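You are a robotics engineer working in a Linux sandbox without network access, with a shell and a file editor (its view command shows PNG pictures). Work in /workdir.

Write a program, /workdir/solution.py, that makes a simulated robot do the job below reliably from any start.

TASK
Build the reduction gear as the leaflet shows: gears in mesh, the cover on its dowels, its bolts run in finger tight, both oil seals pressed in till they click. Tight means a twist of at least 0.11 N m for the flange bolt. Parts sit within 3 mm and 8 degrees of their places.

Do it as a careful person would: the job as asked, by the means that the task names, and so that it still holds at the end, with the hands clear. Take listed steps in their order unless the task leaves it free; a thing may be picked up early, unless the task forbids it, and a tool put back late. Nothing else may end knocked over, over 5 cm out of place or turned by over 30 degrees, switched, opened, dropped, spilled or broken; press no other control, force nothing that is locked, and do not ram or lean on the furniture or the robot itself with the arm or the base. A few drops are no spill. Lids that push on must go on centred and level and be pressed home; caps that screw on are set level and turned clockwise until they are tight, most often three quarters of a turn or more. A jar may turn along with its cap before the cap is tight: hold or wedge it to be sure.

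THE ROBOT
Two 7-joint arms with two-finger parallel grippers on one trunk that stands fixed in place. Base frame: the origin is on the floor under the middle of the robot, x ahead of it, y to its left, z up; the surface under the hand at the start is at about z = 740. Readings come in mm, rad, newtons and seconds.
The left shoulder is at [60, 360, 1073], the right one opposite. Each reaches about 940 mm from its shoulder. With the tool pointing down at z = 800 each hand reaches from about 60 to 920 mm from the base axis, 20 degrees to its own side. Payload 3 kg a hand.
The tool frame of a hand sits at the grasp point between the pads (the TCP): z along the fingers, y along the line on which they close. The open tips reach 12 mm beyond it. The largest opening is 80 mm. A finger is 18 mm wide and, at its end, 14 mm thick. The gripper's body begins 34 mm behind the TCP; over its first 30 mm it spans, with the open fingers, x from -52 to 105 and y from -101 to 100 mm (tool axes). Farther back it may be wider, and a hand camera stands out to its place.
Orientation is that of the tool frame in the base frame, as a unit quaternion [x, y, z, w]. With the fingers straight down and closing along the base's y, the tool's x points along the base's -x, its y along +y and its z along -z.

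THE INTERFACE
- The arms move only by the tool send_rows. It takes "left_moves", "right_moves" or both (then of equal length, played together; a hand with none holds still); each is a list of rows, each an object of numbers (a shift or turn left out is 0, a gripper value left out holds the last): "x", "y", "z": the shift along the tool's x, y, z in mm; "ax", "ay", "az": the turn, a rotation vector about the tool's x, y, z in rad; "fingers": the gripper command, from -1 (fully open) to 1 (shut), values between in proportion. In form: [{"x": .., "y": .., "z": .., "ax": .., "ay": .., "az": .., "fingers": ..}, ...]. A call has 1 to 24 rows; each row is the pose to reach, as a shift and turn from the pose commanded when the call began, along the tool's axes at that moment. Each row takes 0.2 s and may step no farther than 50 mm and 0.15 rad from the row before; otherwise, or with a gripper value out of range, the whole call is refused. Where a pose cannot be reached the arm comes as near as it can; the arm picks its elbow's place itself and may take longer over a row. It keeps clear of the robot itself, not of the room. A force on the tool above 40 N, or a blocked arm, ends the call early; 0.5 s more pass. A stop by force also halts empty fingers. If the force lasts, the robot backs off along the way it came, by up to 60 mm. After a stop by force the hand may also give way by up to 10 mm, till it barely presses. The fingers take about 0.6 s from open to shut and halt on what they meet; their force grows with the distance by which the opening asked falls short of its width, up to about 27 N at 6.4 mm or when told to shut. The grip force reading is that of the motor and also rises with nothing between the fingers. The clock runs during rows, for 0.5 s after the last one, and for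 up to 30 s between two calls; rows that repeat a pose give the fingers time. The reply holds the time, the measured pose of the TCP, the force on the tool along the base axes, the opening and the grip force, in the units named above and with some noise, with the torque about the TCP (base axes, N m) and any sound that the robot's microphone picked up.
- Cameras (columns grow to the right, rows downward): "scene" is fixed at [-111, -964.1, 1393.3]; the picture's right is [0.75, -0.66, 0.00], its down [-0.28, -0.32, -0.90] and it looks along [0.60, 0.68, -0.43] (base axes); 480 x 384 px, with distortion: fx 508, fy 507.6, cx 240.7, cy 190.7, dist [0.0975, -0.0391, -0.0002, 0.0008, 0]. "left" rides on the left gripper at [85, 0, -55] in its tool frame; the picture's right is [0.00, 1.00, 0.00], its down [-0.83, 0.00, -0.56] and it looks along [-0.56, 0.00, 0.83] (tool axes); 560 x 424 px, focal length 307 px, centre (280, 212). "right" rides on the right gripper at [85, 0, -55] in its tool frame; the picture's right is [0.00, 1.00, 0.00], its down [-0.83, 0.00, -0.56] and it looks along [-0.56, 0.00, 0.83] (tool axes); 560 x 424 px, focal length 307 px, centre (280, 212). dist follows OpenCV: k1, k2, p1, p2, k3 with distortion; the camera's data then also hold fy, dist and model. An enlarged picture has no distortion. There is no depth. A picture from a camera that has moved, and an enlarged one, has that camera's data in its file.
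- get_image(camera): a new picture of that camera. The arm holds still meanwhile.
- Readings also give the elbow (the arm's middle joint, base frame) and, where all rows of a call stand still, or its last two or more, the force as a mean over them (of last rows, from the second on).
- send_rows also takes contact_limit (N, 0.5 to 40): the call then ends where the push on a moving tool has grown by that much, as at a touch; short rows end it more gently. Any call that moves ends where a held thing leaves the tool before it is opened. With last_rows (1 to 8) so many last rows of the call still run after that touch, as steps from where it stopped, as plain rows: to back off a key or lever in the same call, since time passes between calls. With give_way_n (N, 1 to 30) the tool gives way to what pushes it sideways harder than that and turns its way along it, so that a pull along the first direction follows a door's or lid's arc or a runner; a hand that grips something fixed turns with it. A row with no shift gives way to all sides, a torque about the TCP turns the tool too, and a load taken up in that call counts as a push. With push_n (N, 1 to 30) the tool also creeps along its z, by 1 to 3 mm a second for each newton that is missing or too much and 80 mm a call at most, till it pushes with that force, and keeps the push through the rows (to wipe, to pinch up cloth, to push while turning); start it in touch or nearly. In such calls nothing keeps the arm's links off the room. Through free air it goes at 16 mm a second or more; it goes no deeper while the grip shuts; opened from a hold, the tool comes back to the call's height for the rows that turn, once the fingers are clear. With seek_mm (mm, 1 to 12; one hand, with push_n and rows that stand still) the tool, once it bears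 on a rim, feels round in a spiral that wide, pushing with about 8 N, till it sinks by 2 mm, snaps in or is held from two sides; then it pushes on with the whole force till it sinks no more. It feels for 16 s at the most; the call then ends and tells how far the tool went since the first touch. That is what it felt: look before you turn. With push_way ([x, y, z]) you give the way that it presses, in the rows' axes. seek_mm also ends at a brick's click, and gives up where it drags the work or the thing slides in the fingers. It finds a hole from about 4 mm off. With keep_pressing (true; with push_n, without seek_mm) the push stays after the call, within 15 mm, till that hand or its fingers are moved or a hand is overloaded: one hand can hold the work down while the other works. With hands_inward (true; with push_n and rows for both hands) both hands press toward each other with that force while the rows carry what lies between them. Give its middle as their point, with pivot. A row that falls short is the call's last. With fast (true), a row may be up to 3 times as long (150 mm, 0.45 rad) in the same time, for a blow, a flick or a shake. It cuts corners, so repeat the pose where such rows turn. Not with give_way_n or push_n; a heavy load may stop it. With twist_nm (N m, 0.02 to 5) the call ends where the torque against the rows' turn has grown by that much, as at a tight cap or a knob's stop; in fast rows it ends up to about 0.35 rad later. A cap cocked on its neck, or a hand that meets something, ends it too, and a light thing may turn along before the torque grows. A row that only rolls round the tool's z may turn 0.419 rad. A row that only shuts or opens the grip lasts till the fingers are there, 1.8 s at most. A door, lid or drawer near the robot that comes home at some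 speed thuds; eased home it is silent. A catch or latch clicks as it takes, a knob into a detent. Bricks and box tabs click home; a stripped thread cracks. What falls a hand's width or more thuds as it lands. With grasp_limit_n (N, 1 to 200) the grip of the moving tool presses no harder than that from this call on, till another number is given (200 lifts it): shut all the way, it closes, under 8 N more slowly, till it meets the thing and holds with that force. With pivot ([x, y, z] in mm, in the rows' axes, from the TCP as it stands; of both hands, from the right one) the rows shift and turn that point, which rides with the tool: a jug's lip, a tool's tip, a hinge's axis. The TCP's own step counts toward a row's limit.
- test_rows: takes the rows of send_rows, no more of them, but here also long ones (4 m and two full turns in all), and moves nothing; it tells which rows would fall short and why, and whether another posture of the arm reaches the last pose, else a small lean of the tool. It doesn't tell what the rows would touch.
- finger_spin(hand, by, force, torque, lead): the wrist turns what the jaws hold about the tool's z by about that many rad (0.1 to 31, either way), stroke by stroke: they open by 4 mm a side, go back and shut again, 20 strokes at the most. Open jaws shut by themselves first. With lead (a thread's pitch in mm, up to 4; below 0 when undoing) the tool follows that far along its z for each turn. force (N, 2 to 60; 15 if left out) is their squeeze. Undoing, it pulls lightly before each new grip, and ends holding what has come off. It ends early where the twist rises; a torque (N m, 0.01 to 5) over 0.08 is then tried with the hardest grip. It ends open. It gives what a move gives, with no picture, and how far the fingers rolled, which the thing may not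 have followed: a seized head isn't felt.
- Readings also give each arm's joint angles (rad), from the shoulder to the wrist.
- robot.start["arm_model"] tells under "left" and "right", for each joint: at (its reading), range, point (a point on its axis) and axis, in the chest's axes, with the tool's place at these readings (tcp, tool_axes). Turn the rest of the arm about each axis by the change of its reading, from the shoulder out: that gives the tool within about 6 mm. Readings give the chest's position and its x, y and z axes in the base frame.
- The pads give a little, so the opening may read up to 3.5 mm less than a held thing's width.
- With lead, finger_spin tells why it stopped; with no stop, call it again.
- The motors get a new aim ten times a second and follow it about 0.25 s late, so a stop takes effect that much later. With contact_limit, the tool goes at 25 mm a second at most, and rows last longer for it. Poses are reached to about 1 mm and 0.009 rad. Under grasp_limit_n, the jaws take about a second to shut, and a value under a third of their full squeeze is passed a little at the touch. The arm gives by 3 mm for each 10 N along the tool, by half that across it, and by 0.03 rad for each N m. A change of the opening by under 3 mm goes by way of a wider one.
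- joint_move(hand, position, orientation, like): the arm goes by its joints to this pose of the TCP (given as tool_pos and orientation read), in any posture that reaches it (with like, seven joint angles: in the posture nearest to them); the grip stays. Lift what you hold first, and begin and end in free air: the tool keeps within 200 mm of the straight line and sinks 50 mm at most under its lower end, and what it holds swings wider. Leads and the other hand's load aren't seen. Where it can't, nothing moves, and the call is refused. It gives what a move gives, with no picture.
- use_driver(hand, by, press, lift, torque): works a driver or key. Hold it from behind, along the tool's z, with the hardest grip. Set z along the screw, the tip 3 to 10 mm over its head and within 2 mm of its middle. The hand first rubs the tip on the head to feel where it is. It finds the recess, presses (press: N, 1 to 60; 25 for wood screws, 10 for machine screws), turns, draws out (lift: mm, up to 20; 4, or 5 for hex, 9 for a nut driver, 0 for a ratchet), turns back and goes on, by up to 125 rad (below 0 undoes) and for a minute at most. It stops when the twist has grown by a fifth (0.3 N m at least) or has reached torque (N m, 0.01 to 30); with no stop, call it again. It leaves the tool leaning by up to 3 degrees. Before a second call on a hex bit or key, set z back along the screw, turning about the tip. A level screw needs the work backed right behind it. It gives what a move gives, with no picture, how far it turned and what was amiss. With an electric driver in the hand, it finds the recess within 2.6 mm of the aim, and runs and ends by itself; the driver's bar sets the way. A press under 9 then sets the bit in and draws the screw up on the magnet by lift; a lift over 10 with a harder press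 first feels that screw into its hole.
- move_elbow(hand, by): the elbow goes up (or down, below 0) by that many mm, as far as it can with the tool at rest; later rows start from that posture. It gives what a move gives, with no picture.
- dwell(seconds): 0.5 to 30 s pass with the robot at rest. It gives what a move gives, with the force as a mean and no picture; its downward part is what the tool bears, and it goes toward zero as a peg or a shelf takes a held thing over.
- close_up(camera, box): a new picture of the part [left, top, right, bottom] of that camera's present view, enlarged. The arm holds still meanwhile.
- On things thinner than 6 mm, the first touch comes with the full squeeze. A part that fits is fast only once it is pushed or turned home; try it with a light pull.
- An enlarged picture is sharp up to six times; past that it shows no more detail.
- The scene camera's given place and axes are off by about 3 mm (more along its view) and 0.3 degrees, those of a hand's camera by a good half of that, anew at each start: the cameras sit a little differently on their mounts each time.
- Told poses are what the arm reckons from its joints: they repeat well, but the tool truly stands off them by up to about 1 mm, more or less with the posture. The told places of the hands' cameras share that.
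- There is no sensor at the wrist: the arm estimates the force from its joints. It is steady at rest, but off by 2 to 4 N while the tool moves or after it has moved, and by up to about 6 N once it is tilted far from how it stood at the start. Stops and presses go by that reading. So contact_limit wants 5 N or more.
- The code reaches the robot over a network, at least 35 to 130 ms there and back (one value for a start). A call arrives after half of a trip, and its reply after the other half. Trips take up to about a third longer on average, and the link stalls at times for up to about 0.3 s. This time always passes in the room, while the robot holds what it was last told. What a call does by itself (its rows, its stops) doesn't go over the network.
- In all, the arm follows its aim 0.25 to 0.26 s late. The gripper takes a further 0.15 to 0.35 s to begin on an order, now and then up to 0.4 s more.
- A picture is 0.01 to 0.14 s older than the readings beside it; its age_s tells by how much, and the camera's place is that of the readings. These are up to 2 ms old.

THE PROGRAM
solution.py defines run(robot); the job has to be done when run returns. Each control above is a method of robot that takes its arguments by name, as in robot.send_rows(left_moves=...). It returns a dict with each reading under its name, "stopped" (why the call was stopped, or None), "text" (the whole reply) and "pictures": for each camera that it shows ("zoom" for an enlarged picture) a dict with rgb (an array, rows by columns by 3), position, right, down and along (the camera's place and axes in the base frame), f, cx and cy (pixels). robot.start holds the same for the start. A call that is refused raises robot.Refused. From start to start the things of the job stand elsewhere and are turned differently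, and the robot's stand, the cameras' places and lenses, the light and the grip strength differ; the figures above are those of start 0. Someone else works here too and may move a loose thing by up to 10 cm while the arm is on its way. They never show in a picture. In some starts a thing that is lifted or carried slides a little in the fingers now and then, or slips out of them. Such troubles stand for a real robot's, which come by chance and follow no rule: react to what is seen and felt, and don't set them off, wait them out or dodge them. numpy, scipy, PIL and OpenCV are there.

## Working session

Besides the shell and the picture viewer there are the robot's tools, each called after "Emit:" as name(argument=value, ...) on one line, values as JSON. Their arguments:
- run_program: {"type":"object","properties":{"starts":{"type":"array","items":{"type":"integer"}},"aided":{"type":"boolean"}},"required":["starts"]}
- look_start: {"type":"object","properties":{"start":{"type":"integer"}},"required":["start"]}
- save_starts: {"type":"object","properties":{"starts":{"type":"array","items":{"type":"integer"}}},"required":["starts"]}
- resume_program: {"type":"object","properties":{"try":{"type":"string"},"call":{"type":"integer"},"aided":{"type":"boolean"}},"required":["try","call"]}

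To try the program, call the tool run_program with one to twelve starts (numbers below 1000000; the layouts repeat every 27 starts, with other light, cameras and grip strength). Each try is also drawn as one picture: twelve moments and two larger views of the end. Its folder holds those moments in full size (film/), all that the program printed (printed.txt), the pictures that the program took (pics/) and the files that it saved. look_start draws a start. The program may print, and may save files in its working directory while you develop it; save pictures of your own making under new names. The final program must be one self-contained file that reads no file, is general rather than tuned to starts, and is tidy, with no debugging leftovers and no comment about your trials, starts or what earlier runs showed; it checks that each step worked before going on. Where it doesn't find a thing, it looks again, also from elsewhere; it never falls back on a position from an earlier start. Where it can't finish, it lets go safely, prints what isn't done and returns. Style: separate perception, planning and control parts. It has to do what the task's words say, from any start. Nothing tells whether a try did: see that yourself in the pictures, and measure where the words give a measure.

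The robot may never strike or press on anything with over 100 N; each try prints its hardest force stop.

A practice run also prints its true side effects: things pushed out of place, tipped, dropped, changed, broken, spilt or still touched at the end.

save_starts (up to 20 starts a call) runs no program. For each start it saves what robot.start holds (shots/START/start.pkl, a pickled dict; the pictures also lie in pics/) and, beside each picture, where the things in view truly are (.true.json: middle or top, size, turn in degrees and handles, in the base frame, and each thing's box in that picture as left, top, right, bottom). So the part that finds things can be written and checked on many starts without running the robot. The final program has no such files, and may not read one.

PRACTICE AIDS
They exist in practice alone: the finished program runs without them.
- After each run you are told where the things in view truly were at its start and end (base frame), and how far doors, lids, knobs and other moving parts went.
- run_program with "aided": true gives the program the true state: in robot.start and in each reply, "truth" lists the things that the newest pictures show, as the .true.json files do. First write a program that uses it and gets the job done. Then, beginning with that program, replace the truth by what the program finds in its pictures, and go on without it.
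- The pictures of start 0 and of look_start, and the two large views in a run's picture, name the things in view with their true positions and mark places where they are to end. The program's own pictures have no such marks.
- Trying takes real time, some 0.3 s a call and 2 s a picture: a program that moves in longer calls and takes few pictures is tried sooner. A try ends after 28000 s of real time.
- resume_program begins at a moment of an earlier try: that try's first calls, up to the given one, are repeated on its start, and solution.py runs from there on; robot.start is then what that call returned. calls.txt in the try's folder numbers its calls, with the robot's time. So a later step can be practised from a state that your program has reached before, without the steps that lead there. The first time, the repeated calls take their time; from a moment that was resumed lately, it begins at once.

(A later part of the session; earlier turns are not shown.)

```bash
cd /workdir; cat src/e_survey.py
```

```text
# ======================================================================================
# Perception: finding things on the table
# ======================================================================================

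PLAN_LOW, PLAN_HIGH = np.array([460.0, -660.0]), np.array([1100.0, 660.0])


class Plan:
    """The views laid onto a level plane, as one map for each tone. Where any view shows the
    table, nothing else can be."""

    UNSEEN = 0.4

    def __init__(self, views, height, cell, names):
        rim = np.vstack([view.on_plane(view.size * [(0, 0), (0, 1), (1, 0), (1, 1)], height)[:, :2] for view in views])
        xs, ys = (np.arange(low, high, cell) for low, high in zip(np.maximum(rim.min(axis=0), PLAN_LOW),
                                                                   np.minimum(rim.max(axis=0), PLAN_HIGH)))
        self.points = np.stack(np.meshgrid(xs, ys, [height], indexing="ij"), axis=-1)[:, :, 0]
        self.maps = {name: np.full(self.points.shape[:2], -1, np.float32) for name in ("table", *names)}
        for view in views:
            pixels = view.project(self.points)
            seen = sample(view.free_pixels, pixels) > 0.99
            for name, values in self.maps.items():
                np.maximum(values, sample(view.tones[name], pixels), out=values, where=seen)
        bare = self.maps["table"]
        self.maps = {name: np.where(bare < 0, self.UNSEEN, bare if name == "table" else np.minimum(values, 1 - bare))
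                     for name, values in self.maps.items()}


@dataclass
class Pattern:
    """How a thing looks from above, in the plane at that height over the table. Each mark is a
    tone with a test of the thing's own (x, y) that tells where the tone must be."""
    height: float
    marks: list
    reach: float
    yaws: tuple = (0.0,)
    cell: float = 1.0

    def matches(self, views):
        """Poses on the table with their scores, the best first."""
        plan = Plan(views, TABLE + self.height, self.cell, [tone for tone, _ in self.marks])
        steps = span(self.reach, self.cell)
        grid = np.stack(np.meshgrid(steps, steps, indexing="ij"), axis=-1)
        scores = np.ones((len(self.yaws), *plan.points.shape[:2]), np.float32)
        for score, yaw in zip(scores, self.yaws):
            for tone, covers in self.marks:
                kernel = covers(grid @ about_z(yaw)[:2, :2]).astype(np.float32)
                score *= cv2.filter2D(plan.maps[tone], -1, kernel / kernel.sum(), borderType=cv2.BORDER_REPLICATE)
        best = cv2.GaussianBlur(scores.max(axis=0), (0, 0), 1.0)
        peaks = np.argwhere((best > 0.3) & (best == cv2.dilate(best, np.ones((15, 15)))))
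        found = [Fit(upright((*plan.points[i, j, :2], TABLE), self.yaws[scores[:, i, j].argmax()]), float(best[i, j]))
                 for i, j in peaks]
        return sorted(found, key=lambda fit: -fit.score)


def band(block, inner, outer):
    return lambda xy: (block.outside(xy) >= inner) & (block.outside(xy) <= outer)


def strip(x_range, y_range):
    return lambda xy: ((xy[..., 0] > x_range[0]) & (xy[..., 0] < x_range[1])
                       & (np.abs(xy[..., 1]) >= y_range[0]) & (np.abs(xy[..., 1]) < y_range[1]))


def ring_pattern(height, tone, radii, ground, ground_radii):
    centre = disc(0, 0)
    return Pattern(height, [(tone, band(centre, *radii)), (ground, band(centre, *ground_radii))], ground_radii[1])


def slab_pattern(block, tone):
    x, y = block.half
    marks = [(tone, band(block, -9, -1)), ("table", band(block, 2, 8)), ("table", strip((-x, x), (y + 2, y + 9)))]
    return Pattern(block.top, marks, np.hypot(x, y) + 9, tuple(span(90, 3)[1:]), 2.5)


PATTERNS = {
    BEARING: ring_pattern(6, "grey", (8, 15.5), "table", (20, 24)),
    GEAR: ring_pattern(8, "grey", (13, 26), "table", (32, 37)),
    SEAL: ring_pattern(7, "red", (7.5, 12.5), "table", (17, 21)),
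    SLEEVE: ring_pattern(12, "brass", (6.5, 8.5), "table", (16, 21)),
    COVER: ring_pattern(73, "brass", (0, 4.5), "grey", (8, 12)),
    FIXTURE: slab_pattern(FIXTURE.blocks[0], "copper"),
    **{rack: slab_pattern(rack.blocks[0], "cream") for rack in RACKS},
    LEAFLET: Pattern(0, [("thing", strip((2, 30), (0, 205))), ("table", strip((-12, -3), (0, 205))),
                         ("table", strip((-10, 6), (216, 236)))], 240, tuple(span(45, 3)), 3.0)}


def spot(views, shape, least=0.7):
    """Where small things of that shape show in any one of the views, the surest first."""
    matches = sorted((fit for view in views for fit in PATTERNS[shape].matches([view])), key=lambda fit: -fit.score)
    found = []
    for fit in matches:
        if fit.score > least and all(apart(fit.frame[:3, 3], other.frame[:3, 3]) > 1.6 * shape.radius for other in found):
            found.append(fit)
    return found


def find_base(views):
    """The pose of the housing's base, roughly, or None."""
    for plate in PATTERNS[FIXTURE].matches(views)[:1]:
        view = min(views, key=lambda view: apart(view.eye, plate.frame[:3, 3]))
        guesses = spun(shifted(plate.frame, BASE_HEIGHT * UP), (0, 180))
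        fits = [best_fit([view], BASE, spun(guess, span(4, 2)), level_shifts(14, 2), 2,
                         Belief(guess, (9, 9, 1), (0.2, 0.2, 5))) for guess in guesses]
        best = max(fits, key=lambda fit: fit.score)
        if best.score > 0.5:
            return upright((*best.frame[:2, 3], TABLE + BASE_HEIGHT), yaw_of(best.frame))
    return None


def find_racks(views):
    """The poses of the racks that show, by kind; the y axis of each points to the robot's left."""
    found = {}
    for rack in RACKS:
        for fit in PATTERNS[rack].matches(views):
            taken = [other.blocks[0].outside(apply(inverse(frame), fit.frame[:3, 3])[:2]) < 10 for other, frame in found.items()]
            if fit.score > 0.5 and not any(taken):
                found[rack] = fit.frame
                break
    return found


def find_leaflet(views, base):
    behind = [fit for fit in PATTERNS[LEAFLET].matches(views) if fit.frame[0, 3] > base[0, 3] + 70]
    return behind[0].frame if behind else None


def find_cover(views):
    """The cover's pose, from its brass plug and its bosses, or None."""
    for plug in spot(views, COVER)[:2]:
        view = min(views, key=lambda view: apart(view.eye, plug.frame[:3, 3]))
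        belief = Belief(plug.frame, (5, 5, 1), (0.3, 0.3, 1000), pivot=UP * COVER.height)
        fit = best_fit([view], COVER, spun(plug.frame, range(0, 360, 3)), level_shifts(4, 2), 2, belief, tries=4)
        if fit.score > 0.4:
            return fit.frame
    return None


def match_flats(view, shape, frame, others=()):
    """Teeth look the same after each pitch: turns the pose by as many as make its hexagon fit."""
    if shape not in FLATS:
        return frame
    belief = Belief(frame, (0.2, 0.2, 0.2), (0.01, 0.01, 1000), UP * FLATS[shape].height)
    flats = best_fit([view], FLATS[shape], spun(frame, range(0, 60, 3)), level_shifts(0, 1), 0.5, belief, others)
    pitches = np.arange(TEETH[shape]) * 360 / TEETH[shape]
    return frame @ upright((0, 0, 0), pitches[np.argmin(np.abs(wrap(yaw_of(frame) + pitches - yaw_of(flats.frame), 60)))])


def fit_standing(view, shape, frame):
    """Fits a part that stands upright near the pose, seen from straight above."""
    belief = Belief(frame, (8, 8, 0.4), (0.3, 0.3, 1000 if shape.period else 0.01), pivot=UP * shape.height)
    yaws = span(4, 1) if shape is COVER else np.arange(0, max(shape.period, 1), 2.0)
    coarse = best_fit([view], shape, spun(frame, yaws[::2]), level_shifts(8, 1), 1, belief, tries=4)
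    frame = upright(apply(coarse.frame, belief.pivot) - belief.pivot, yaw_of(coarse.frame))
    fine = best_fit([view], shape, spun(frame, yaws), level_shifts(0.5 if shape.period else 1.5, 0.5), 0.5, belief)
    return max(coarse, fine, key=lambda fit: fit.score)


def find_fallen(view, before, excused, shape, places):
    """Those of the places where something of about that size has turned up since the earlier view.
    excused holds the corners of the things that are known to have come or gone."""
    mask = np.float32(view.changes(before) * view.tones[{SLEEVE: "brass", SEAL: "red"}.get(shape, "grey")])
    pixels, found = view.project(places), []
    for corners in excused:
        cv2.fillConvexPoly(mask, cv2.convexHull(np.round(view.project(corners)).astype(np.int32)), 0)
    blur = 0.55 * shape.size * view.scale(view.on_plane(view.centre, TABLE))
    density = cv2.GaussianBlur(cv2.morphologyEx(mask, cv2.MORPH_OPEN, np.ones((2, 2))), (0, 0), blur)
    for row, column in np.argwhere((density > 0.04) & (density == cv2.dilate(density, np.ones((21, 21))))):
        in_line = places[np.abs(pixels - (column, row)).max(axis=1) < 2]
        if len(in_line):
            found.append(Fit(pose(in_line[in_line[:, 2].argmax()] - shape.middle), density[row, column]))
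    return found


def fallen_attitudes(shape):
    """Rotations near one of which a part comes to rest: upright or, if it is slim, lying or leaning."""
    if not shape.slim:
        return [about_z(yaw) for yaw in range(0, 360 if shape is COVER else 1, 15)]
    return [swing(UP, turn((0, np.radians(tilt), 0)) @ UP @ about_z(angle)) for tilt, count in
            ((0, 1), (28, 6), (56, 10), (84, 12), (112, 12)) for angle in np.arange(count) * 360 / count]


def fit_stray(views, shape, guess):
    """Fits a part in two close views. It rests near the guess, but at any height and maybe in any attitude."""
    shape, middle, fits = shape.rough, apply(guess, shape.middle), []
    shifts = np.vstack([level_shifts(min(8 + shape.size / 3, 21), 3) + height * UP for height in span(24, 3)])
    tilts = [turned(frame, turn(np.radians(tilt)), shape.middle) for frame in spun(np.eye(4), span(7, 3.5) if shape.period else [0])
             for tilt in level_shifts(18, np.clip(180 / shape.size, 4.5, 9))]
    for rotation in [guess[:3, :3], *fallen_attitudes(shape)]:
        belief = Belief(pose(middle - rotation @ shape.middle, rotation), (15,) * 3, (20,) * 3, shape.middle)
        fits.append(best_fit(views, shape, belief.frame @ np.array(tilts), shifts, 3, belief))
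        if fits[0].score > 0.6:
            break
    best = max(fits, key=lambda fit: fit.score * (apply(fit.frame, shape.body)[:, 2].min() > TABLE - 1.5))
    best = refine(views, shape, best.frame, Belief(best.frame, (5,) * 3, (10,) * 3, shape.middle))
    if tilt_of(best.frame) < 5 and best.frame[2, 3] < TABLE + 2.5:
        best.frame = shape.resting(np.array([*apply(best.frame, shape.middle)[:2], TABLE]), best.frame)
    return best


def fit_held(view, shape, held, grip_height, spin):
    """Fits a part between the fingers: where it was gripped, unless the picture clearly shows that
    it slid down or swung about the pads. spin is how far its yaw may be off; held and the result
    are in the tool's frame."""
    frame, closing = view.tool @ held, view.tool[:3, 1]
    pivot, axes = UP * grip_height, np.array([np.cross(closing, UP), closing, UP]).T
    spins, spin = (span(spin, 2), spin) if shape.period else ([0], 0.01)
    still = refine([view], shape, frame, Belief(frame, (0.2, 0.4, 0.4), (0.5, 0.3, spin), pivot, axes), reaches=(4, 3, 2, 2, 2))
    swung = [turned(guess, turn(closing * np.radians(tilt)), apply(frame, pivot))
             for tilt in span(9, 1.5) for guess in spun(frame, spins)]
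    slid = best_fit([view], shape, swung, np.outer(range(-8, 3), UP), 1, Belief(frame, (0.7, 0.4, 3), (1, 4, spin), pivot, axes))
    fit = slid if slid.score > still.score + 0.06 else still
    return Fit(inverse(view.tool) @ fit.frame, fit.score)


def fit_seated(view, shape, frame, heights, others):
    """Fits a part on the axis of the pose, at one of the heights over it and at any yaw."""
    yaws = span(6 if shape.period > 60 else shape.period / 2, 2)
    belief = Belief(frame, (0.2, 0.2, 5), (1, 1, 100 if shape.period else 0.01))
    fit = best_fit([view], shape, spun(frame, yaws), np.outer(heights, UP), 1, belief, others)
    return fit if shape is GEAR else Fit(match_flats(view, shape, fit.frame, others), fit.score)


def fit_bolt(view, frame, others):
    """Fits the head of a bolt that is run in some way from the pose; returns the pose under it."""
    head = UP * 65
    belief = Belief(frame, (0.5, 0.5, 5), (0.3, 0.3, 100), head)
    fit = best_fit([view], BOLT, spun(frame, span(30, 3)), np.outer(range(-8, 3), UP), 1, belief, others)
    return Fit(upright(apply(fit.frame, head) - head, yaw_of(fit.frame)), fit.score)
```

```bash
cd /workdir; cat src/f_plan.py
```

```text
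# ======================================================================================
# Planning
# ======================================================================================

LEFT, RIGHT = 1.0, -1.0
OPEN = 80.0
FINGERS_DOWN = np.diag([-1.0, 1.0, -1.0])
SHOULDER = np.array([60.0, 360.0, 1073.0])
UPPER_ARM, FOREARM, FOREARM_KINK_RAD = 326.6, 392.8, 0.21
WRIST_BACK, WRIST_ASIDE = 207.0, 88.0
EASY_REACH, FULL_REACH = 695.0, 714.0
BODY_BOXES = (((-22, -101, -100), (22, 101, -34)), ((-52, -20, -95), (-22, 20, -55)),
              ((62, -24, -80), (105, 24, -36)), ((22, -14, -105), (80, 14, -68)))
FLAT_ALLOWANCE = 4.0
TRAVEL_CLEARANCE = 14.0


def attitude(azimuth, lean):
    """The tool's rotation with its camera toward the azimuth, and the fingers leaning that way."""
    return about_z(azimuth - 180) @ turn((0, np.radians(lean), 0)) @ FINGERS_DOWN


def azimuth_of(tool, sign):
    """The azimuth as the wrist of that side (1 left, -1 right) is wound up for it."""
    return 60 * sign + wrap(heading(tool[:3, 1]) + 90 - 60 * sign)


def lean_of(tool):
    return float(np.degrees(np.arctan2(tool[2, 0], -tool[2, 2])))


def aimed_at(point, distance, azimuth, lean):
    """The tool pose whose camera has the point in the middle of its picture."""
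    rotation = attitude(azimuth, lean)
    return pose(point - rotation @ (CAMERA_MOUNT[:3, 3] + distance * CAMERA_MOUNT[:3, 2]), rotation)


def resting_pose(sign):
    return pose((620, 410 * sign, TABLE + 200), attitude(15 * sign, 5))


def bearing_from_shoulder(point, sign):
    return heading(point - SHOULDER * (1, sign, 1))


def wrist_place(tool, sign):
    """Where the wrist has to be for that pose, seen from the shoulder."""
    flange = tool[:3, 3] - WRIST_BACK * tool[:3, 2] - SHOULDER * (1, sign, 1)
    return flange - WRIST_ASIDE * unit(flange - (flange @ tool[:3, 2]) * tool[:3, 2])


def stretch(tool, sign):
    return float(np.linalg.norm(wrist_place(tool, sign)))


def wrist_bend(tool, sign):
    """How far the hand is bent away from the forearm's line; below 0 where it is bent backward."""
    wrist = wrist_place(tool, sign)
    length = np.linalg.norm(wrist)
    at_wrist = np.arccos(np.clip((FOREARM ** 2 + length ** 2 - UPPER_ARM ** 2) / (2 * FOREARM * length), -1, 1))
    aside = unit(np.cross(UP, wrist))
    forearm = turn(aside * (at_wrist + FOREARM_KINK_RAD)) @ unit(wrist)
    down, across = tool[:3, 2] @ np.cross(aside, forearm), abs(tool[:3, 2] @ aside)
    bend = np.degrees(np.arccos(np.clip(tool[:3, 2] @ forearm, -1, 1)))
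    return float(bend if down > -0.5 * across else -bend)


def within_reach(tool, sign, reach=EASY_REACH + 10):
    """The pose, drawn toward the shoulder as far as the arm needs."""
    while stretch(tool, sign) > reach:
        tool = shifted(tool, -0.5 * level(bearing_from_shoulder(tool[:3, 3], sign)))
    return tool


def box_skin(low, high, step):
    axes = [np.linspace(a, b, int((b - a) / step) + 2) for a, b in zip(low, high)]
    points = np.stack(np.meshgrid(*axes), axis=-1).reshape(-1, 3)
    return points[((points == low) | (points == high))[:, :2].any(axis=1) | (points[:, 2] == high[2])]


@lru_cache(maxsize=None)
def hand_points(gap):
    return np.vstack([box_skin(*box, 3.5) for box in finger_boxes(gap)] + [box_skin(*box, 6.0) for box in BODY_BOXES])


@lru_cache(maxsize=None)
def part_points(shape):
    rounds = {(block.at[0], block.at[1] + side * (block.half[1] - block.radius), block.radius, z)
              for block in shape.blocks for side in (-1, 1) for z in (0, block.top)}
    return np.vstack([ring_edge((x, y), radius, z)[::3, :3] for x, y, radius, z in sorted(rounds)])


@dataclass(eq=False)
class Thing:
    """A part or a piece of furniture, where it is believed to be. A stray one is not known to
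    stand where it was laid out: it may rest on anything, at any tilt. misses holds the poses of
    the tool in which it could not be taken."""
    kind: object
    frame: np.ndarray
    rack: object = None
    stray: bool = False
    misses: list = field(default_factory=list)

    @property
    def foot(self):
        return self.frame[:3, 3]

    @property
    def middle(self):
        return apply(self.frame, self.kind.middle)

    def room(self):
        """The blocks that it takes up, and their frame."""
        if not lies(self.frame):
            return self.kind.blocks, self.frame
        run, rise = np.hypot(*self.frame[:2, 2]), self.frame[2, 2]
        blocks = [Block((run * (high - low) / 2, wide * radius), 0, tall * radius + max(rise * low, rise * high), (run * (low + high) / 2, 0))
                  for radius, low, high in self.kind.sections for wide, tall in ((1.0, 0.5), (0.6, 1.0))]
        return blocks, upright(self.foot, heading(self.frame[:3, 2]))

    def doubt(self, tool):
        """The cost of trying again much as in a miss."""
        return sum(60 * np.exp(-np.sum((turn_of(step[:3, :3]) / 0.4) ** 2 + (step[:3, 3] / 4) ** 2))
                   for step in (inverse(miss) @ tool for miss in self.misses))


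class Scene:
    """All that stands on the table, as room to keep out of. The heights of the table and of the
    furniture are known well, so they may count as lower by an allowance."""

    def __init__(self, things):
        self.blocks = [(block, frame, inverse(frame), isinstance(thing.kind, Furniture))
                       for thing in things for blocks, frame in [thing.room()] for block in blocks]
        self.corners = np.reshape([apply(frame, corners_of(*block.bounds)) for block, frame, *_ in self.blocks], (-1, 8, 3))
        self.low, self.high = self.corners.min(axis=1), self.corners.max(axis=1)

    def clearance(self, points, enough, allowance=FLAT_ALLOWANCE, table=True):
        """The least distance of the points from anything, up to enough."""
        low, high = points.min(axis=0) - enough, points.max(axis=0) + enough
        least = min(enough, points[:, 2].min() - TABLE + allowance) if table else enough
        for index in np.flatnonzero((self.high > low).all(axis=1) & (self.low < high)[:, :2].all(axis=1)):
            block, _, to_block, flat = self.blocks[index]
            near = points[points[:, 2] < self.high[index, 2] + least] + flat * allowance * UP
            least = block.distance(apply(to_block, near)).min(initial=least)
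        return float(least)

    def tops(self):
        """A fine grid of the places onto which something may fall."""
        points = np.stack(np.meshgrid(np.arange(510, 1000, 2.0), np.arange(-640, 640, 2.0), TABLE), axis=-1).reshape(-1, 3)
        for (block, _, to_block, _), top in zip(self.blocks, self.high[:, 2]):
            points[(block.outside(apply(to_block, points)[:, :2]) < 0) & (points[:, 2] < top), 2] = top
        return points[points[:, 2] < TABLE + 100]

    def raised(self, tool, points, clearance):
        """The pose, lifted till the points, which ride with it, are that clear of everything."""
        while self.clearance(apply(tool, points), clearance) < clearance:
            tool = shifted(tool, 4 * UP)
        return tool

    def strain(self, tool, gap, sign):
        """How awkward the pose is for the arm and how tight for the hand; infinite if it won't do."""
        reach = stretch(tool, sign)
        swivel = sign * (azimuth_of(tool, sign) - bearing_from_shoulder(tool[:3, 3], sign))
        if reach > FULL_REACH or not -32 < swivel < 205 or tool[2, 2] > -0.5:
            return np.inf
        points, bend = apply(tool, hand_points(gap)), wrist_bend(tool, sign)
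        room = self.clearance(points, 7.0) if bend > -27 else 0.0
        if room < 1.0 or (room < FLAT_ALLOWANCE and self.clearance(points, 1.0, allowance=1.5) < 1.0):
            return np.inf
        across = max(-sign * tool[1, 3], 0)
        return ((7 - room) ** 2 + (max(reach - EASY_REACH, 0) / 4) ** 2 + (min(bend - 5, 0) / 4) ** 2
                + ((swivel - 15) / 45) ** 2 + (across / 50) ** 2)

    def route(self, start, goal, points, sign, floor):
        """Poses that lead up from start, over all that is in the way, and down to goal. On the way
        the points, which ride with the tool, stay above the height floor."""
        ends = np.array([(*tool[:2, 3], azimuth_of(tool, sign), lean_of(tool)) for tool in (start, goal)])
        count = int(np.abs((ends[1] - ends[0]) / (12, 12, 6, 6)).max()) + 2
        way = [pose((x, y, 0), attitude(azimuth, lean)) for x, y, azimuth, lean in np.linspace(*ends, count)]
        height = max(start[2, 3], goal[2, 3], floor - apply(way[0], points)[:, 2].min())
        for tool in way:
            height = self.raised(shifted(tool, height * UP), points[::2], TRAVEL_CLEARANCE)[2, 3]
        legs = int(np.abs(ends[1, 2:] - ends[0, 2:]).max() / 45) + 1
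        tops = [start, *(way[leg * count // legs] for leg in range(1, legs)), goal]
        return [within_reach(shifted(tool, (height - tool[2, 3]) * UP), sign, FULL_REACH) for tool in tops] + [goal]


@dataclass(frozen=True)
class Grip:
    """How the fingers hold a part, told as if it stood upright: their lean, the height of their
    lowest point over its foot, how far ahead of the TCP its axis is, and its width there. Flats or
    teeth ask for azimuths of phase plus a multiple of pitch, counted from the part's yaw. They
    come to the part wider than it by spare; to let go they open by slack, with the part higher than
    usual by early."""
    lean: float
    height: float
    ahead: float
    width: float
    phase: float = 0.0
    pitch: float = 6.0
    spare: float = 9.0
    slack: float = 4.0
    early: float = 0.0
    roll: float = 0.0

    @property
    def along(self):
        """The height of the TCP over the part's foot."""
        return self.height + tip_reach(self.lean)

    @property
    def opening(self):
        return float(min(self.width + self.spare, OPEN))

    @property
    def loose(self):
        return float(self.width + self.slack)

    def tool(self, frame, azimuth):
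        local = pose(self.along * UP - self.ahead * level(azimuth), attitude(azimuth, self.lean))
        return pose(frame[:3, 3], swing(UP, frame[:3, 2])) @ local

    def azimuths(self, frame):
        """A lying part can be taken only from its upper side, or aside of that by roll."""
        if lies(frame):
            return wrap(heading(frame[:3, 2]) + 180 * (self.lean < 0) + span(self.roll, 11))
        return wrap(yaw_of(frame) + self.phase + np.arange(0, 359.9, self.pitch))


def tip_reach(lean):
    """How far below the TCP the lowest corner of the fingertips is at that lean."""
    return 12 * np.cos(np.radians(lean)) + 9 * abs(np.sin(np.radians(lean)))


def side_grip(lean, at, width, sink, **options):
    """A grip across a lying part, at that distance from its foot, with the lowest corner of the
    fingertips below its axis by sink."""
    side, slant = np.sign(lean), abs(abs(lean) - 90)
    along = at - 4 * side * np.sin(np.radians(slant))
    return Grip(lean, along - tip_reach(lean), side * (tip_reach(slant) - sink), width, **options)


@dataclass
class Move:
    """A way to bring a part to the pose target: the arm, the grip and the tool's pose to pick it.
    A detour ends on the table; a shove has no grip, and starts with the shut fingers at pick."""
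    strain: float
    part: Thing
    sign: float
    grip: Grip
    pick: np.ndarray
    target: np.ndarray
    detour: bool = False


def ways_to_pick(scene, parts, grip, sign, limit):
    """Each way to take one of the parts with that grip: its strain, the part, the azimuth and the tool's pose."""
    tools = [(part, azimuth, grip.tool(part.frame, azimuth)) for part in parts for azimuth in grip.azimuths(part.frame)]
    ways = [(scene.strain(tool, grip.opening, sign) + part.doubt(tool), part, azimuth, tool) for part, azimuth, tool in tools]
    return [way for way in ways if way[0] < limit]


def plan_move(things, parts, foot, yaws, grips, signs, limit):
    """The least awkward way to stand one of the parts at foot, or None. yaws holds the yaws that
    it may have there and the cost of each, or is None where any will do; limit is for the pick."""
    here, circle, best = Scene(things), span(180, 4), None
    for (rank, grip), sign in product(enumerate(grips), signs):
        if best is not None and best.strain < 3 * rank + 4:
            break
        picks = ways_to_pick(here, parts, grip, sign, limit)
        end = upright(foot + grip.early * UP, 0 if yaws is None else yaws[0][0])
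        there = Scene([thing for thing in things if [thing] != parts] + [Thing(parts[0].kind, end)])
        strains = [min(there.strain(grip.tool(end, azimuth), grip.loose + 2, sign), 1e4) for azimuth in circle if picks]
        for strain, part, azimuth, tool in picks:
            free = yaws is None or lies(part.frame)
            places, costs = (circle, 0.0) if free else (wrap(azimuth + yaws[0] - yaw_of(part.frame)), yaws[1])
            totals = strain + np.interp(places, circle, strains) + costs + 3 * rank
            if totals.min() < (200 if best is None else best.strain):
                target = grip.tool(end, places[totals.argmin()]) @ inverse(tool) @ part.frame
                best = Move(totals.min(), part, sign, grip, tool, target)
    return best


def free_stops(things, part, twists):
    """Poses in which the part could rest on the table, well clear of all else; the nearest first."""
    scene, shape = Scene([thing for thing in things if thing is not part]), part.kind
    places = [np.array([x, y, TABLE]) for x in range(610, 836, 45) for y in range(-405, 406, 45)]
    for place, twist in product(sorted(places, key=lambda place: apart(place, part.foot)), twists):
        stop = shape.resting(place, upright(place, twist) @ part.frame)
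        if scene.clearance(apply(stop, part_points(shape)), 24, table=False) == 24:
            yield stop


def plan_detour(things, part, grips, serves, signs):
    """A move of the part to a place on the table, or None; serves tells whether it is of use there."""
    others, here = [thing for thing in things if thing is not part], Scene(things)
    picks = [(strain + cost, sign, grip, tool) for (cost, grip), sign in product(grips, signs)
             for strain, _, _, tool in ways_to_pick(here, [part], grip, sign, 120)]
    picks = sorted(picks, key=lambda pick: pick[0])[:20]
    twists = sorted(span(180, 20)[1:] if lies(part.frame) else span(50, 25), key=abs)
    for stop in islice(free_stops(things, part, twists), len(picks) and 30 * len(twists)):
        there, change = Scene(others + [Thing(part.kind, stop)]), stop @ inverse(part.frame)
        moves = [Move(strain + there.strain(change @ tool, grip.loose + 2, sign), part, sign, grip, tool, stop, True)
                 for strain, sign, grip, tool in picks if strain < picks[0][0] + 20]
        best = min(moves, key=lambda move: move.strain)
        if best.strain < picks[0][0] + 50 and serves(others, Thing(part.kind, stop)):
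            return best
    return None


def plan_shove(things, part, grips, signs):
    """A level push that gets the part to where one of the grips has room, or None."""
    shape, others = part.kind, [thing for thing in things if thing is not part]
    here, around, own = Scene(things), Scene(others), Scene([part])
    core = apply(part.frame, shape.rough.body)
    floor = part.middle[2] - (shape.radius if lies(part.frame) else shape.height / 2)
    room = min(around.clearance(core, 2, table=False), 2) - 0.5

    def starts(angle, sign):
        for quarter, lean, aside, rise in product(range(4), (5, 20, 35), (0, -7, 7), (2, 5, 9)):
            tips = Grip(lean, floor + rise - part.middle[2], 12 * np.sin(np.radians(lean)), 0)
            tool = tips.tool(pose(part.middle + aside * level(angle + 90)), angle + 90 * quarter)
            while (gap := own.clearance(apply(tool, hand_points(0)), 4, table=False)) < 3.9:
                tool = shifted(tool, -max(4 - gap, 1) * level(angle))
            yield here.strain(tool, 0, sign) + part.doubt(tool) + abs(aside) + rise, sign, tool

    def serves(moved):
        there = Scene(others + [moved])
        return any(ways_to_pick(there, [moved], grip, sign, 50) for cost, grip in grips if cost < 10 for sign in (LEFT, RIGHT))

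    fallback = None
    for length, angle in product((16, 32, 48, 64), heading(part.frame[:3, 2]) + np.arange(0, 360, 30)):
        steps = [share * length * level(angle) for share in (0.25, 0.5, 0.75, 1)]
        moved = Thing(shape, shifted(part.frame, steps[-1]))
        if not 570 < moved.middle[0] < max(part.middle[0], 850) or any(around.clearance(core + step, 2, table=False) < room for step in steps):
            continue
        useful = serves(moved)
        if useful or fallback is None or length <= 32:
            ways = sorted((start for sign in signs for start in starts(angle, sign) if start[0] < 90), key=lambda start: start[0])
            moves = (Move(strain, part, sign, None, tool, moved.frame) for strain, sign, tool in ways
                     if all(around.strain(shifted(tool, step + 4 * level(angle)), 0, sign) < 90 for step in steps))
            move = next(moves, None)
            if move and useful:
                return move
            fallback = move or fallback
    return fallback


def mesh_error(mate, shape, foot, yaws):
    """How far, in degrees of a tooth's pitch of 360, a wheel at foot is out of mesh with its mate."""
    toward = heading(mate.foot - foot)
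    return wrap(TEETH[shape] * (toward - yaws) + TEETH[mate.kind] * (toward + 180 - yaw_of(mate.frame)) - 180)


def plan_stance(things, feet, grips, gap, sweep=(0.0,)):
    """The least awkward arm, grip and azimuth for work on a fitted part, or None. The hand must
    have room with the part's foot at each of the feet, and turned by each angle of the sweep."""
    scene, circle, best, least = Scene(things), span(180, 5)[1:], None, np.inf
    for (rank, grip), sign in product(enumerate(grips), (LEFT, RIGHT)):
        strains = np.max([[scene.strain(grip.tool(pose(foot), azimuth), gap, sign) for azimuth in circle]
                          for foot in feet], axis=0)
        worst = np.max([np.roll(strains, -round(angle / 5)) for angle in sweep], axis=0) + 3 * rank
        if worst.min() < least:
            best, least = (sign, grip, circle[worst.argmin()]), worst.min()
    return best


# ======================================================================================
# Planning: the leaflet
# ======================================================================================

@dataclass
class Seat:
    """A part's place in the gear, and how it gets there. The heights are those of the part's foot
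    over the base's face: where it comes to rest, where the hand lets go, and where it first meets
    its seat. guide names the fitted part that leads it there, and mate the one whose teeth it meets."""
    name: str
    shape: Shape
    at: tuple
    home: float
    release: float
    entry: float
    guide: str = None
    mate: str = None


FLOOR = -POCKET_DEPTH
LONG_TOP, SHORT_TOP = FLOOR + OUTPUT_SHAFT.height, FLOOR + SHORT_PINION.height
BOLT_TIGHT, BOLT_PITCH = -6.0, 1.25
SEATS = [
    *[Seat(f"lower {axis} bearing", BEARING, AXES[axis], FLOOR, -3, 0) for axis in ("middle", "output", "input")],
    *[Seat(f"{hole} dowel", DOWEL, at, -14, -10, 0) for hole, at in DOWEL_HOLES.items()],
    Seat("middle shaft", SHORT_PINION, AXES["middle"], FLOOR, -4, 5, "lower middle bearing"),
    Seat("output shaft", OUTPUT_SHAFT, AXES["output"], FLOOR, -4, 5, "lower output bearing"),
    Seat("lower gear", GEAR, AXES["output"], 7.5, 14.5, LONG_TOP, "output shaft", "middle shaft"),
    Seat("upper gear", GEAR, AXES["middle"], 22.5, 25.5, SHORT_TOP, "middle shaft"),
    Seat("sleeve", SLEEVE, AXES["output"], 22.5, 37.5, LONG_TOP, "output shaft"),
    Seat("input shaft", LONG_PINION, AXES["input"], FLOOR, -4, 7, "lower input bearing", "upper gear"),
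    Seat("upper middle bearing", BEARING, AXES["middle"], 37.5, 41.5, SHORT_TOP, "middle shaft"),
    *[Seat(f"upper {axis} bearing", BEARING, AXES[axis], 37.5, 47.5, LONG_TOP, f"{axis} shaft") for axis in ("output", "input")],
    Seat("cover", COVER, AXES["middle"], 0, 1, LONG_TOP),
    *[Seat(f"{hole} bolt", BOLT, at, 0, 0.5, 52, "cover") for hole, at in BOLT_HOLES.items()],
    *[Seat(f"{axis} seal", SEAL, AXES[axis], 56.5, 61.5, LONG_TOP, f"{axis} shaft") for axis in ("output", "input")],
]
NEEDED = Counter(seat.shape for seat in SEATS)

GRIPS = {
    BEARING: [Grip(lean, 4, 0, 32) for lean in (15, 22)],
    DOWEL: [Grip(lean, 14, -2, 8) for lean in (18, 26)],
    SHORT_PINION: [Grip(lean, 41, -2, 12) for lean in (16, 24)],
    OUTPUT_SHAFT: [Grip(lean, 62, 0, 12) for lean in (16, 24)],
    LONG_PINION: [Grip(lean, 62, 0, 12) for lean in (16, 24)],
    GEAR: [Grip(lean, 2, ahead, 55.3, 90 + 180 / GEAR_TEETH, 360 / GEAR_TEETH)
           for lean, ahead in ((22, 0), (32, 4), (38, 5), (44, 5))],
    SLEEVE: [Grip(lean, height, 0, 17.8) for lean, height in ((20, 4), (30, 4), (20, 7), (28, 7))],
    COVER: [Grip(lean, height, 0, 28) for lean, height in ((20, 57), (26, 57), (20, 60), (26, 62))],
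    BOLT: [Grip(lean, 61.5, 0, 13, 90, 60) for lean in (10, 20, 28)],
    SEAL: [Grip(lean, 4, 0, 26) for lean in (15, 25)],
}
# For a lying part: where along it the fingers may take it, with its width there.
SIDE_HOLDS = {
    DOWEL: ((14, 8), (21, 8), (7, 8)),
    SHORT_PINION: ((48.5, 12), (18.5, 27), (0, 12)),
    OUTPUT_SHAFT: ((36, 12), (55, 12), (76, 12)),
    LONG_PINION: ((54, 12), (76, 12), (16, 16.2), (33.5, 27)),
    SLEEVE: ((7.5, 17.8),),
    BOLT: ((42, 7.4), (26, 7.4), (10, 7.4)),
}
# Grips so aslant from the side of a lying part's head that the hand can tip it upright.
RAISING_GRIPS = {
    DOWEL: side_grip(-40, 21, 8, 4.2, early=5),
    SHORT_PINION: side_grip(-40, 48.5, 12, 5.5, spare=13),
    OUTPUT_SHAFT: side_grip(-40, 74, 12, 5.5),
    LONG_PINION: side_grip(-40, 74, 12, 5.5),
    SLEEVE: side_grip(-40, 7.5, 17.8, 7, early=10),
    BOLT: side_grip(-40, 43, 7.4, 6, spare=19, slack=15, early=36),
}


def grips_to_shift(part):
    """The grips that will do to put the part elsewhere on the table, each with a cost."""
    if lies(part.frame):
        return [(2 * rank + cost + 2 * (9 - spare) + roll / 3, side_grip(lean, at, width, sink, spare=spare, roll=roll))
                for rank, (at, width) in enumerate(SIDE_HOLDS[part.kind]) for sink, cost in ((4, 0), (1.5, 18))
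                for lean in (-86, 94, -76, 104, -65, 115, -52, 128) for spare, roll in ((9, 0), (5, 0), (7, 22))]
    plain = GRIPS[part.kind]
    others = [replace(plain[0], lean=lean, height=plain[0].height + rise, spare=spare)
              for rise, spare, lean in product((0, 2), (9, 5), (5, 20, 35, 50, -15))]
    return [(rank / 2, grip) for rank, grip in enumerate(plain + others)]


def seat_yaws(seat, base, fitted):
    """The yaws that the part may have in its seat, with the cost of each; None if any will do."""
    if seat.shape is COVER:
        return np.array([yaw_of(base)]), np.zeros(1)
    if seat.shape is not GEAR and seat.mate is None:
        return None
    yaws = np.arange(0, 360, 0.25)
    costs = np.zeros(len(yaws))
    if seat.shape is GEAR:
        guide = fitted[seat.guide]
        costs += (wrap(yaws - yaw_of(guide.frame) - HEX_CORNER[guide.kind], 60) / 0.8) ** 2
    if seat.mate is not None:
        costs += (mesh_error(fitted[seat.mate], seat.shape, apply(base, (*seat.at, 0)), yaws) / 10) ** 2
    return yaws[costs < 30], costs[costs < 30]


def plan_step(things, loose, parts, foot, yaws, signs=(LEFT, RIGHT)):
    """The next move toward having one of the parts at foot, or None: straight there if that can be
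    done, else to a handier place first. Failing that, a loose thing in the way is put aside, or
    the part is pushed into the open."""
    def direct(things, parts, signs=(LEFT, RIGHT), limit=None):
        if lies(parts[0].frame):
            return plan_move(things, parts, foot, yaws, [RAISING_GRIPS[parts[0].kind]], signs, limit or 22)
        return plan_move(things, parts, foot, yaws, GRIPS[parts[0].kind], signs, limit or 60)

    def handy(others, stop):
        return direct(others + [stop], [stop], limit=16) is not None

    def out_of_the_way(others, stop):
        return min(apart(stop.foot, part.foot) for part in parts) > 200 and direct(others + [stop], parts) is not None

    move = direct(things, parts, signs)
    for part in parts:
        move = move or plan_detour(things, part, grips_to_shift(part), handy, signs)
    move = move or direct(things, parts, signs, 120)
    if move is None and parts[0].stray:
        move = plan_detour(things, parts[0], grips_to_shift(parts[0]), lambda _, stop: apart(stop.foot, parts[0].foot) > 40, signs)
    for other in loose:
        near = other not in parts and any(apart(other.foot, part.foot) < 200 for part in parts)
        if move is None and near and direct([thing for thing in things if thing is not other], parts):
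            move = plan_detour(things, other, grips_to_shift(other), out_of_the_way, signs)
    return move or plan_shove(things, parts[0], grips_to_shift(parts[0]), signs)
```

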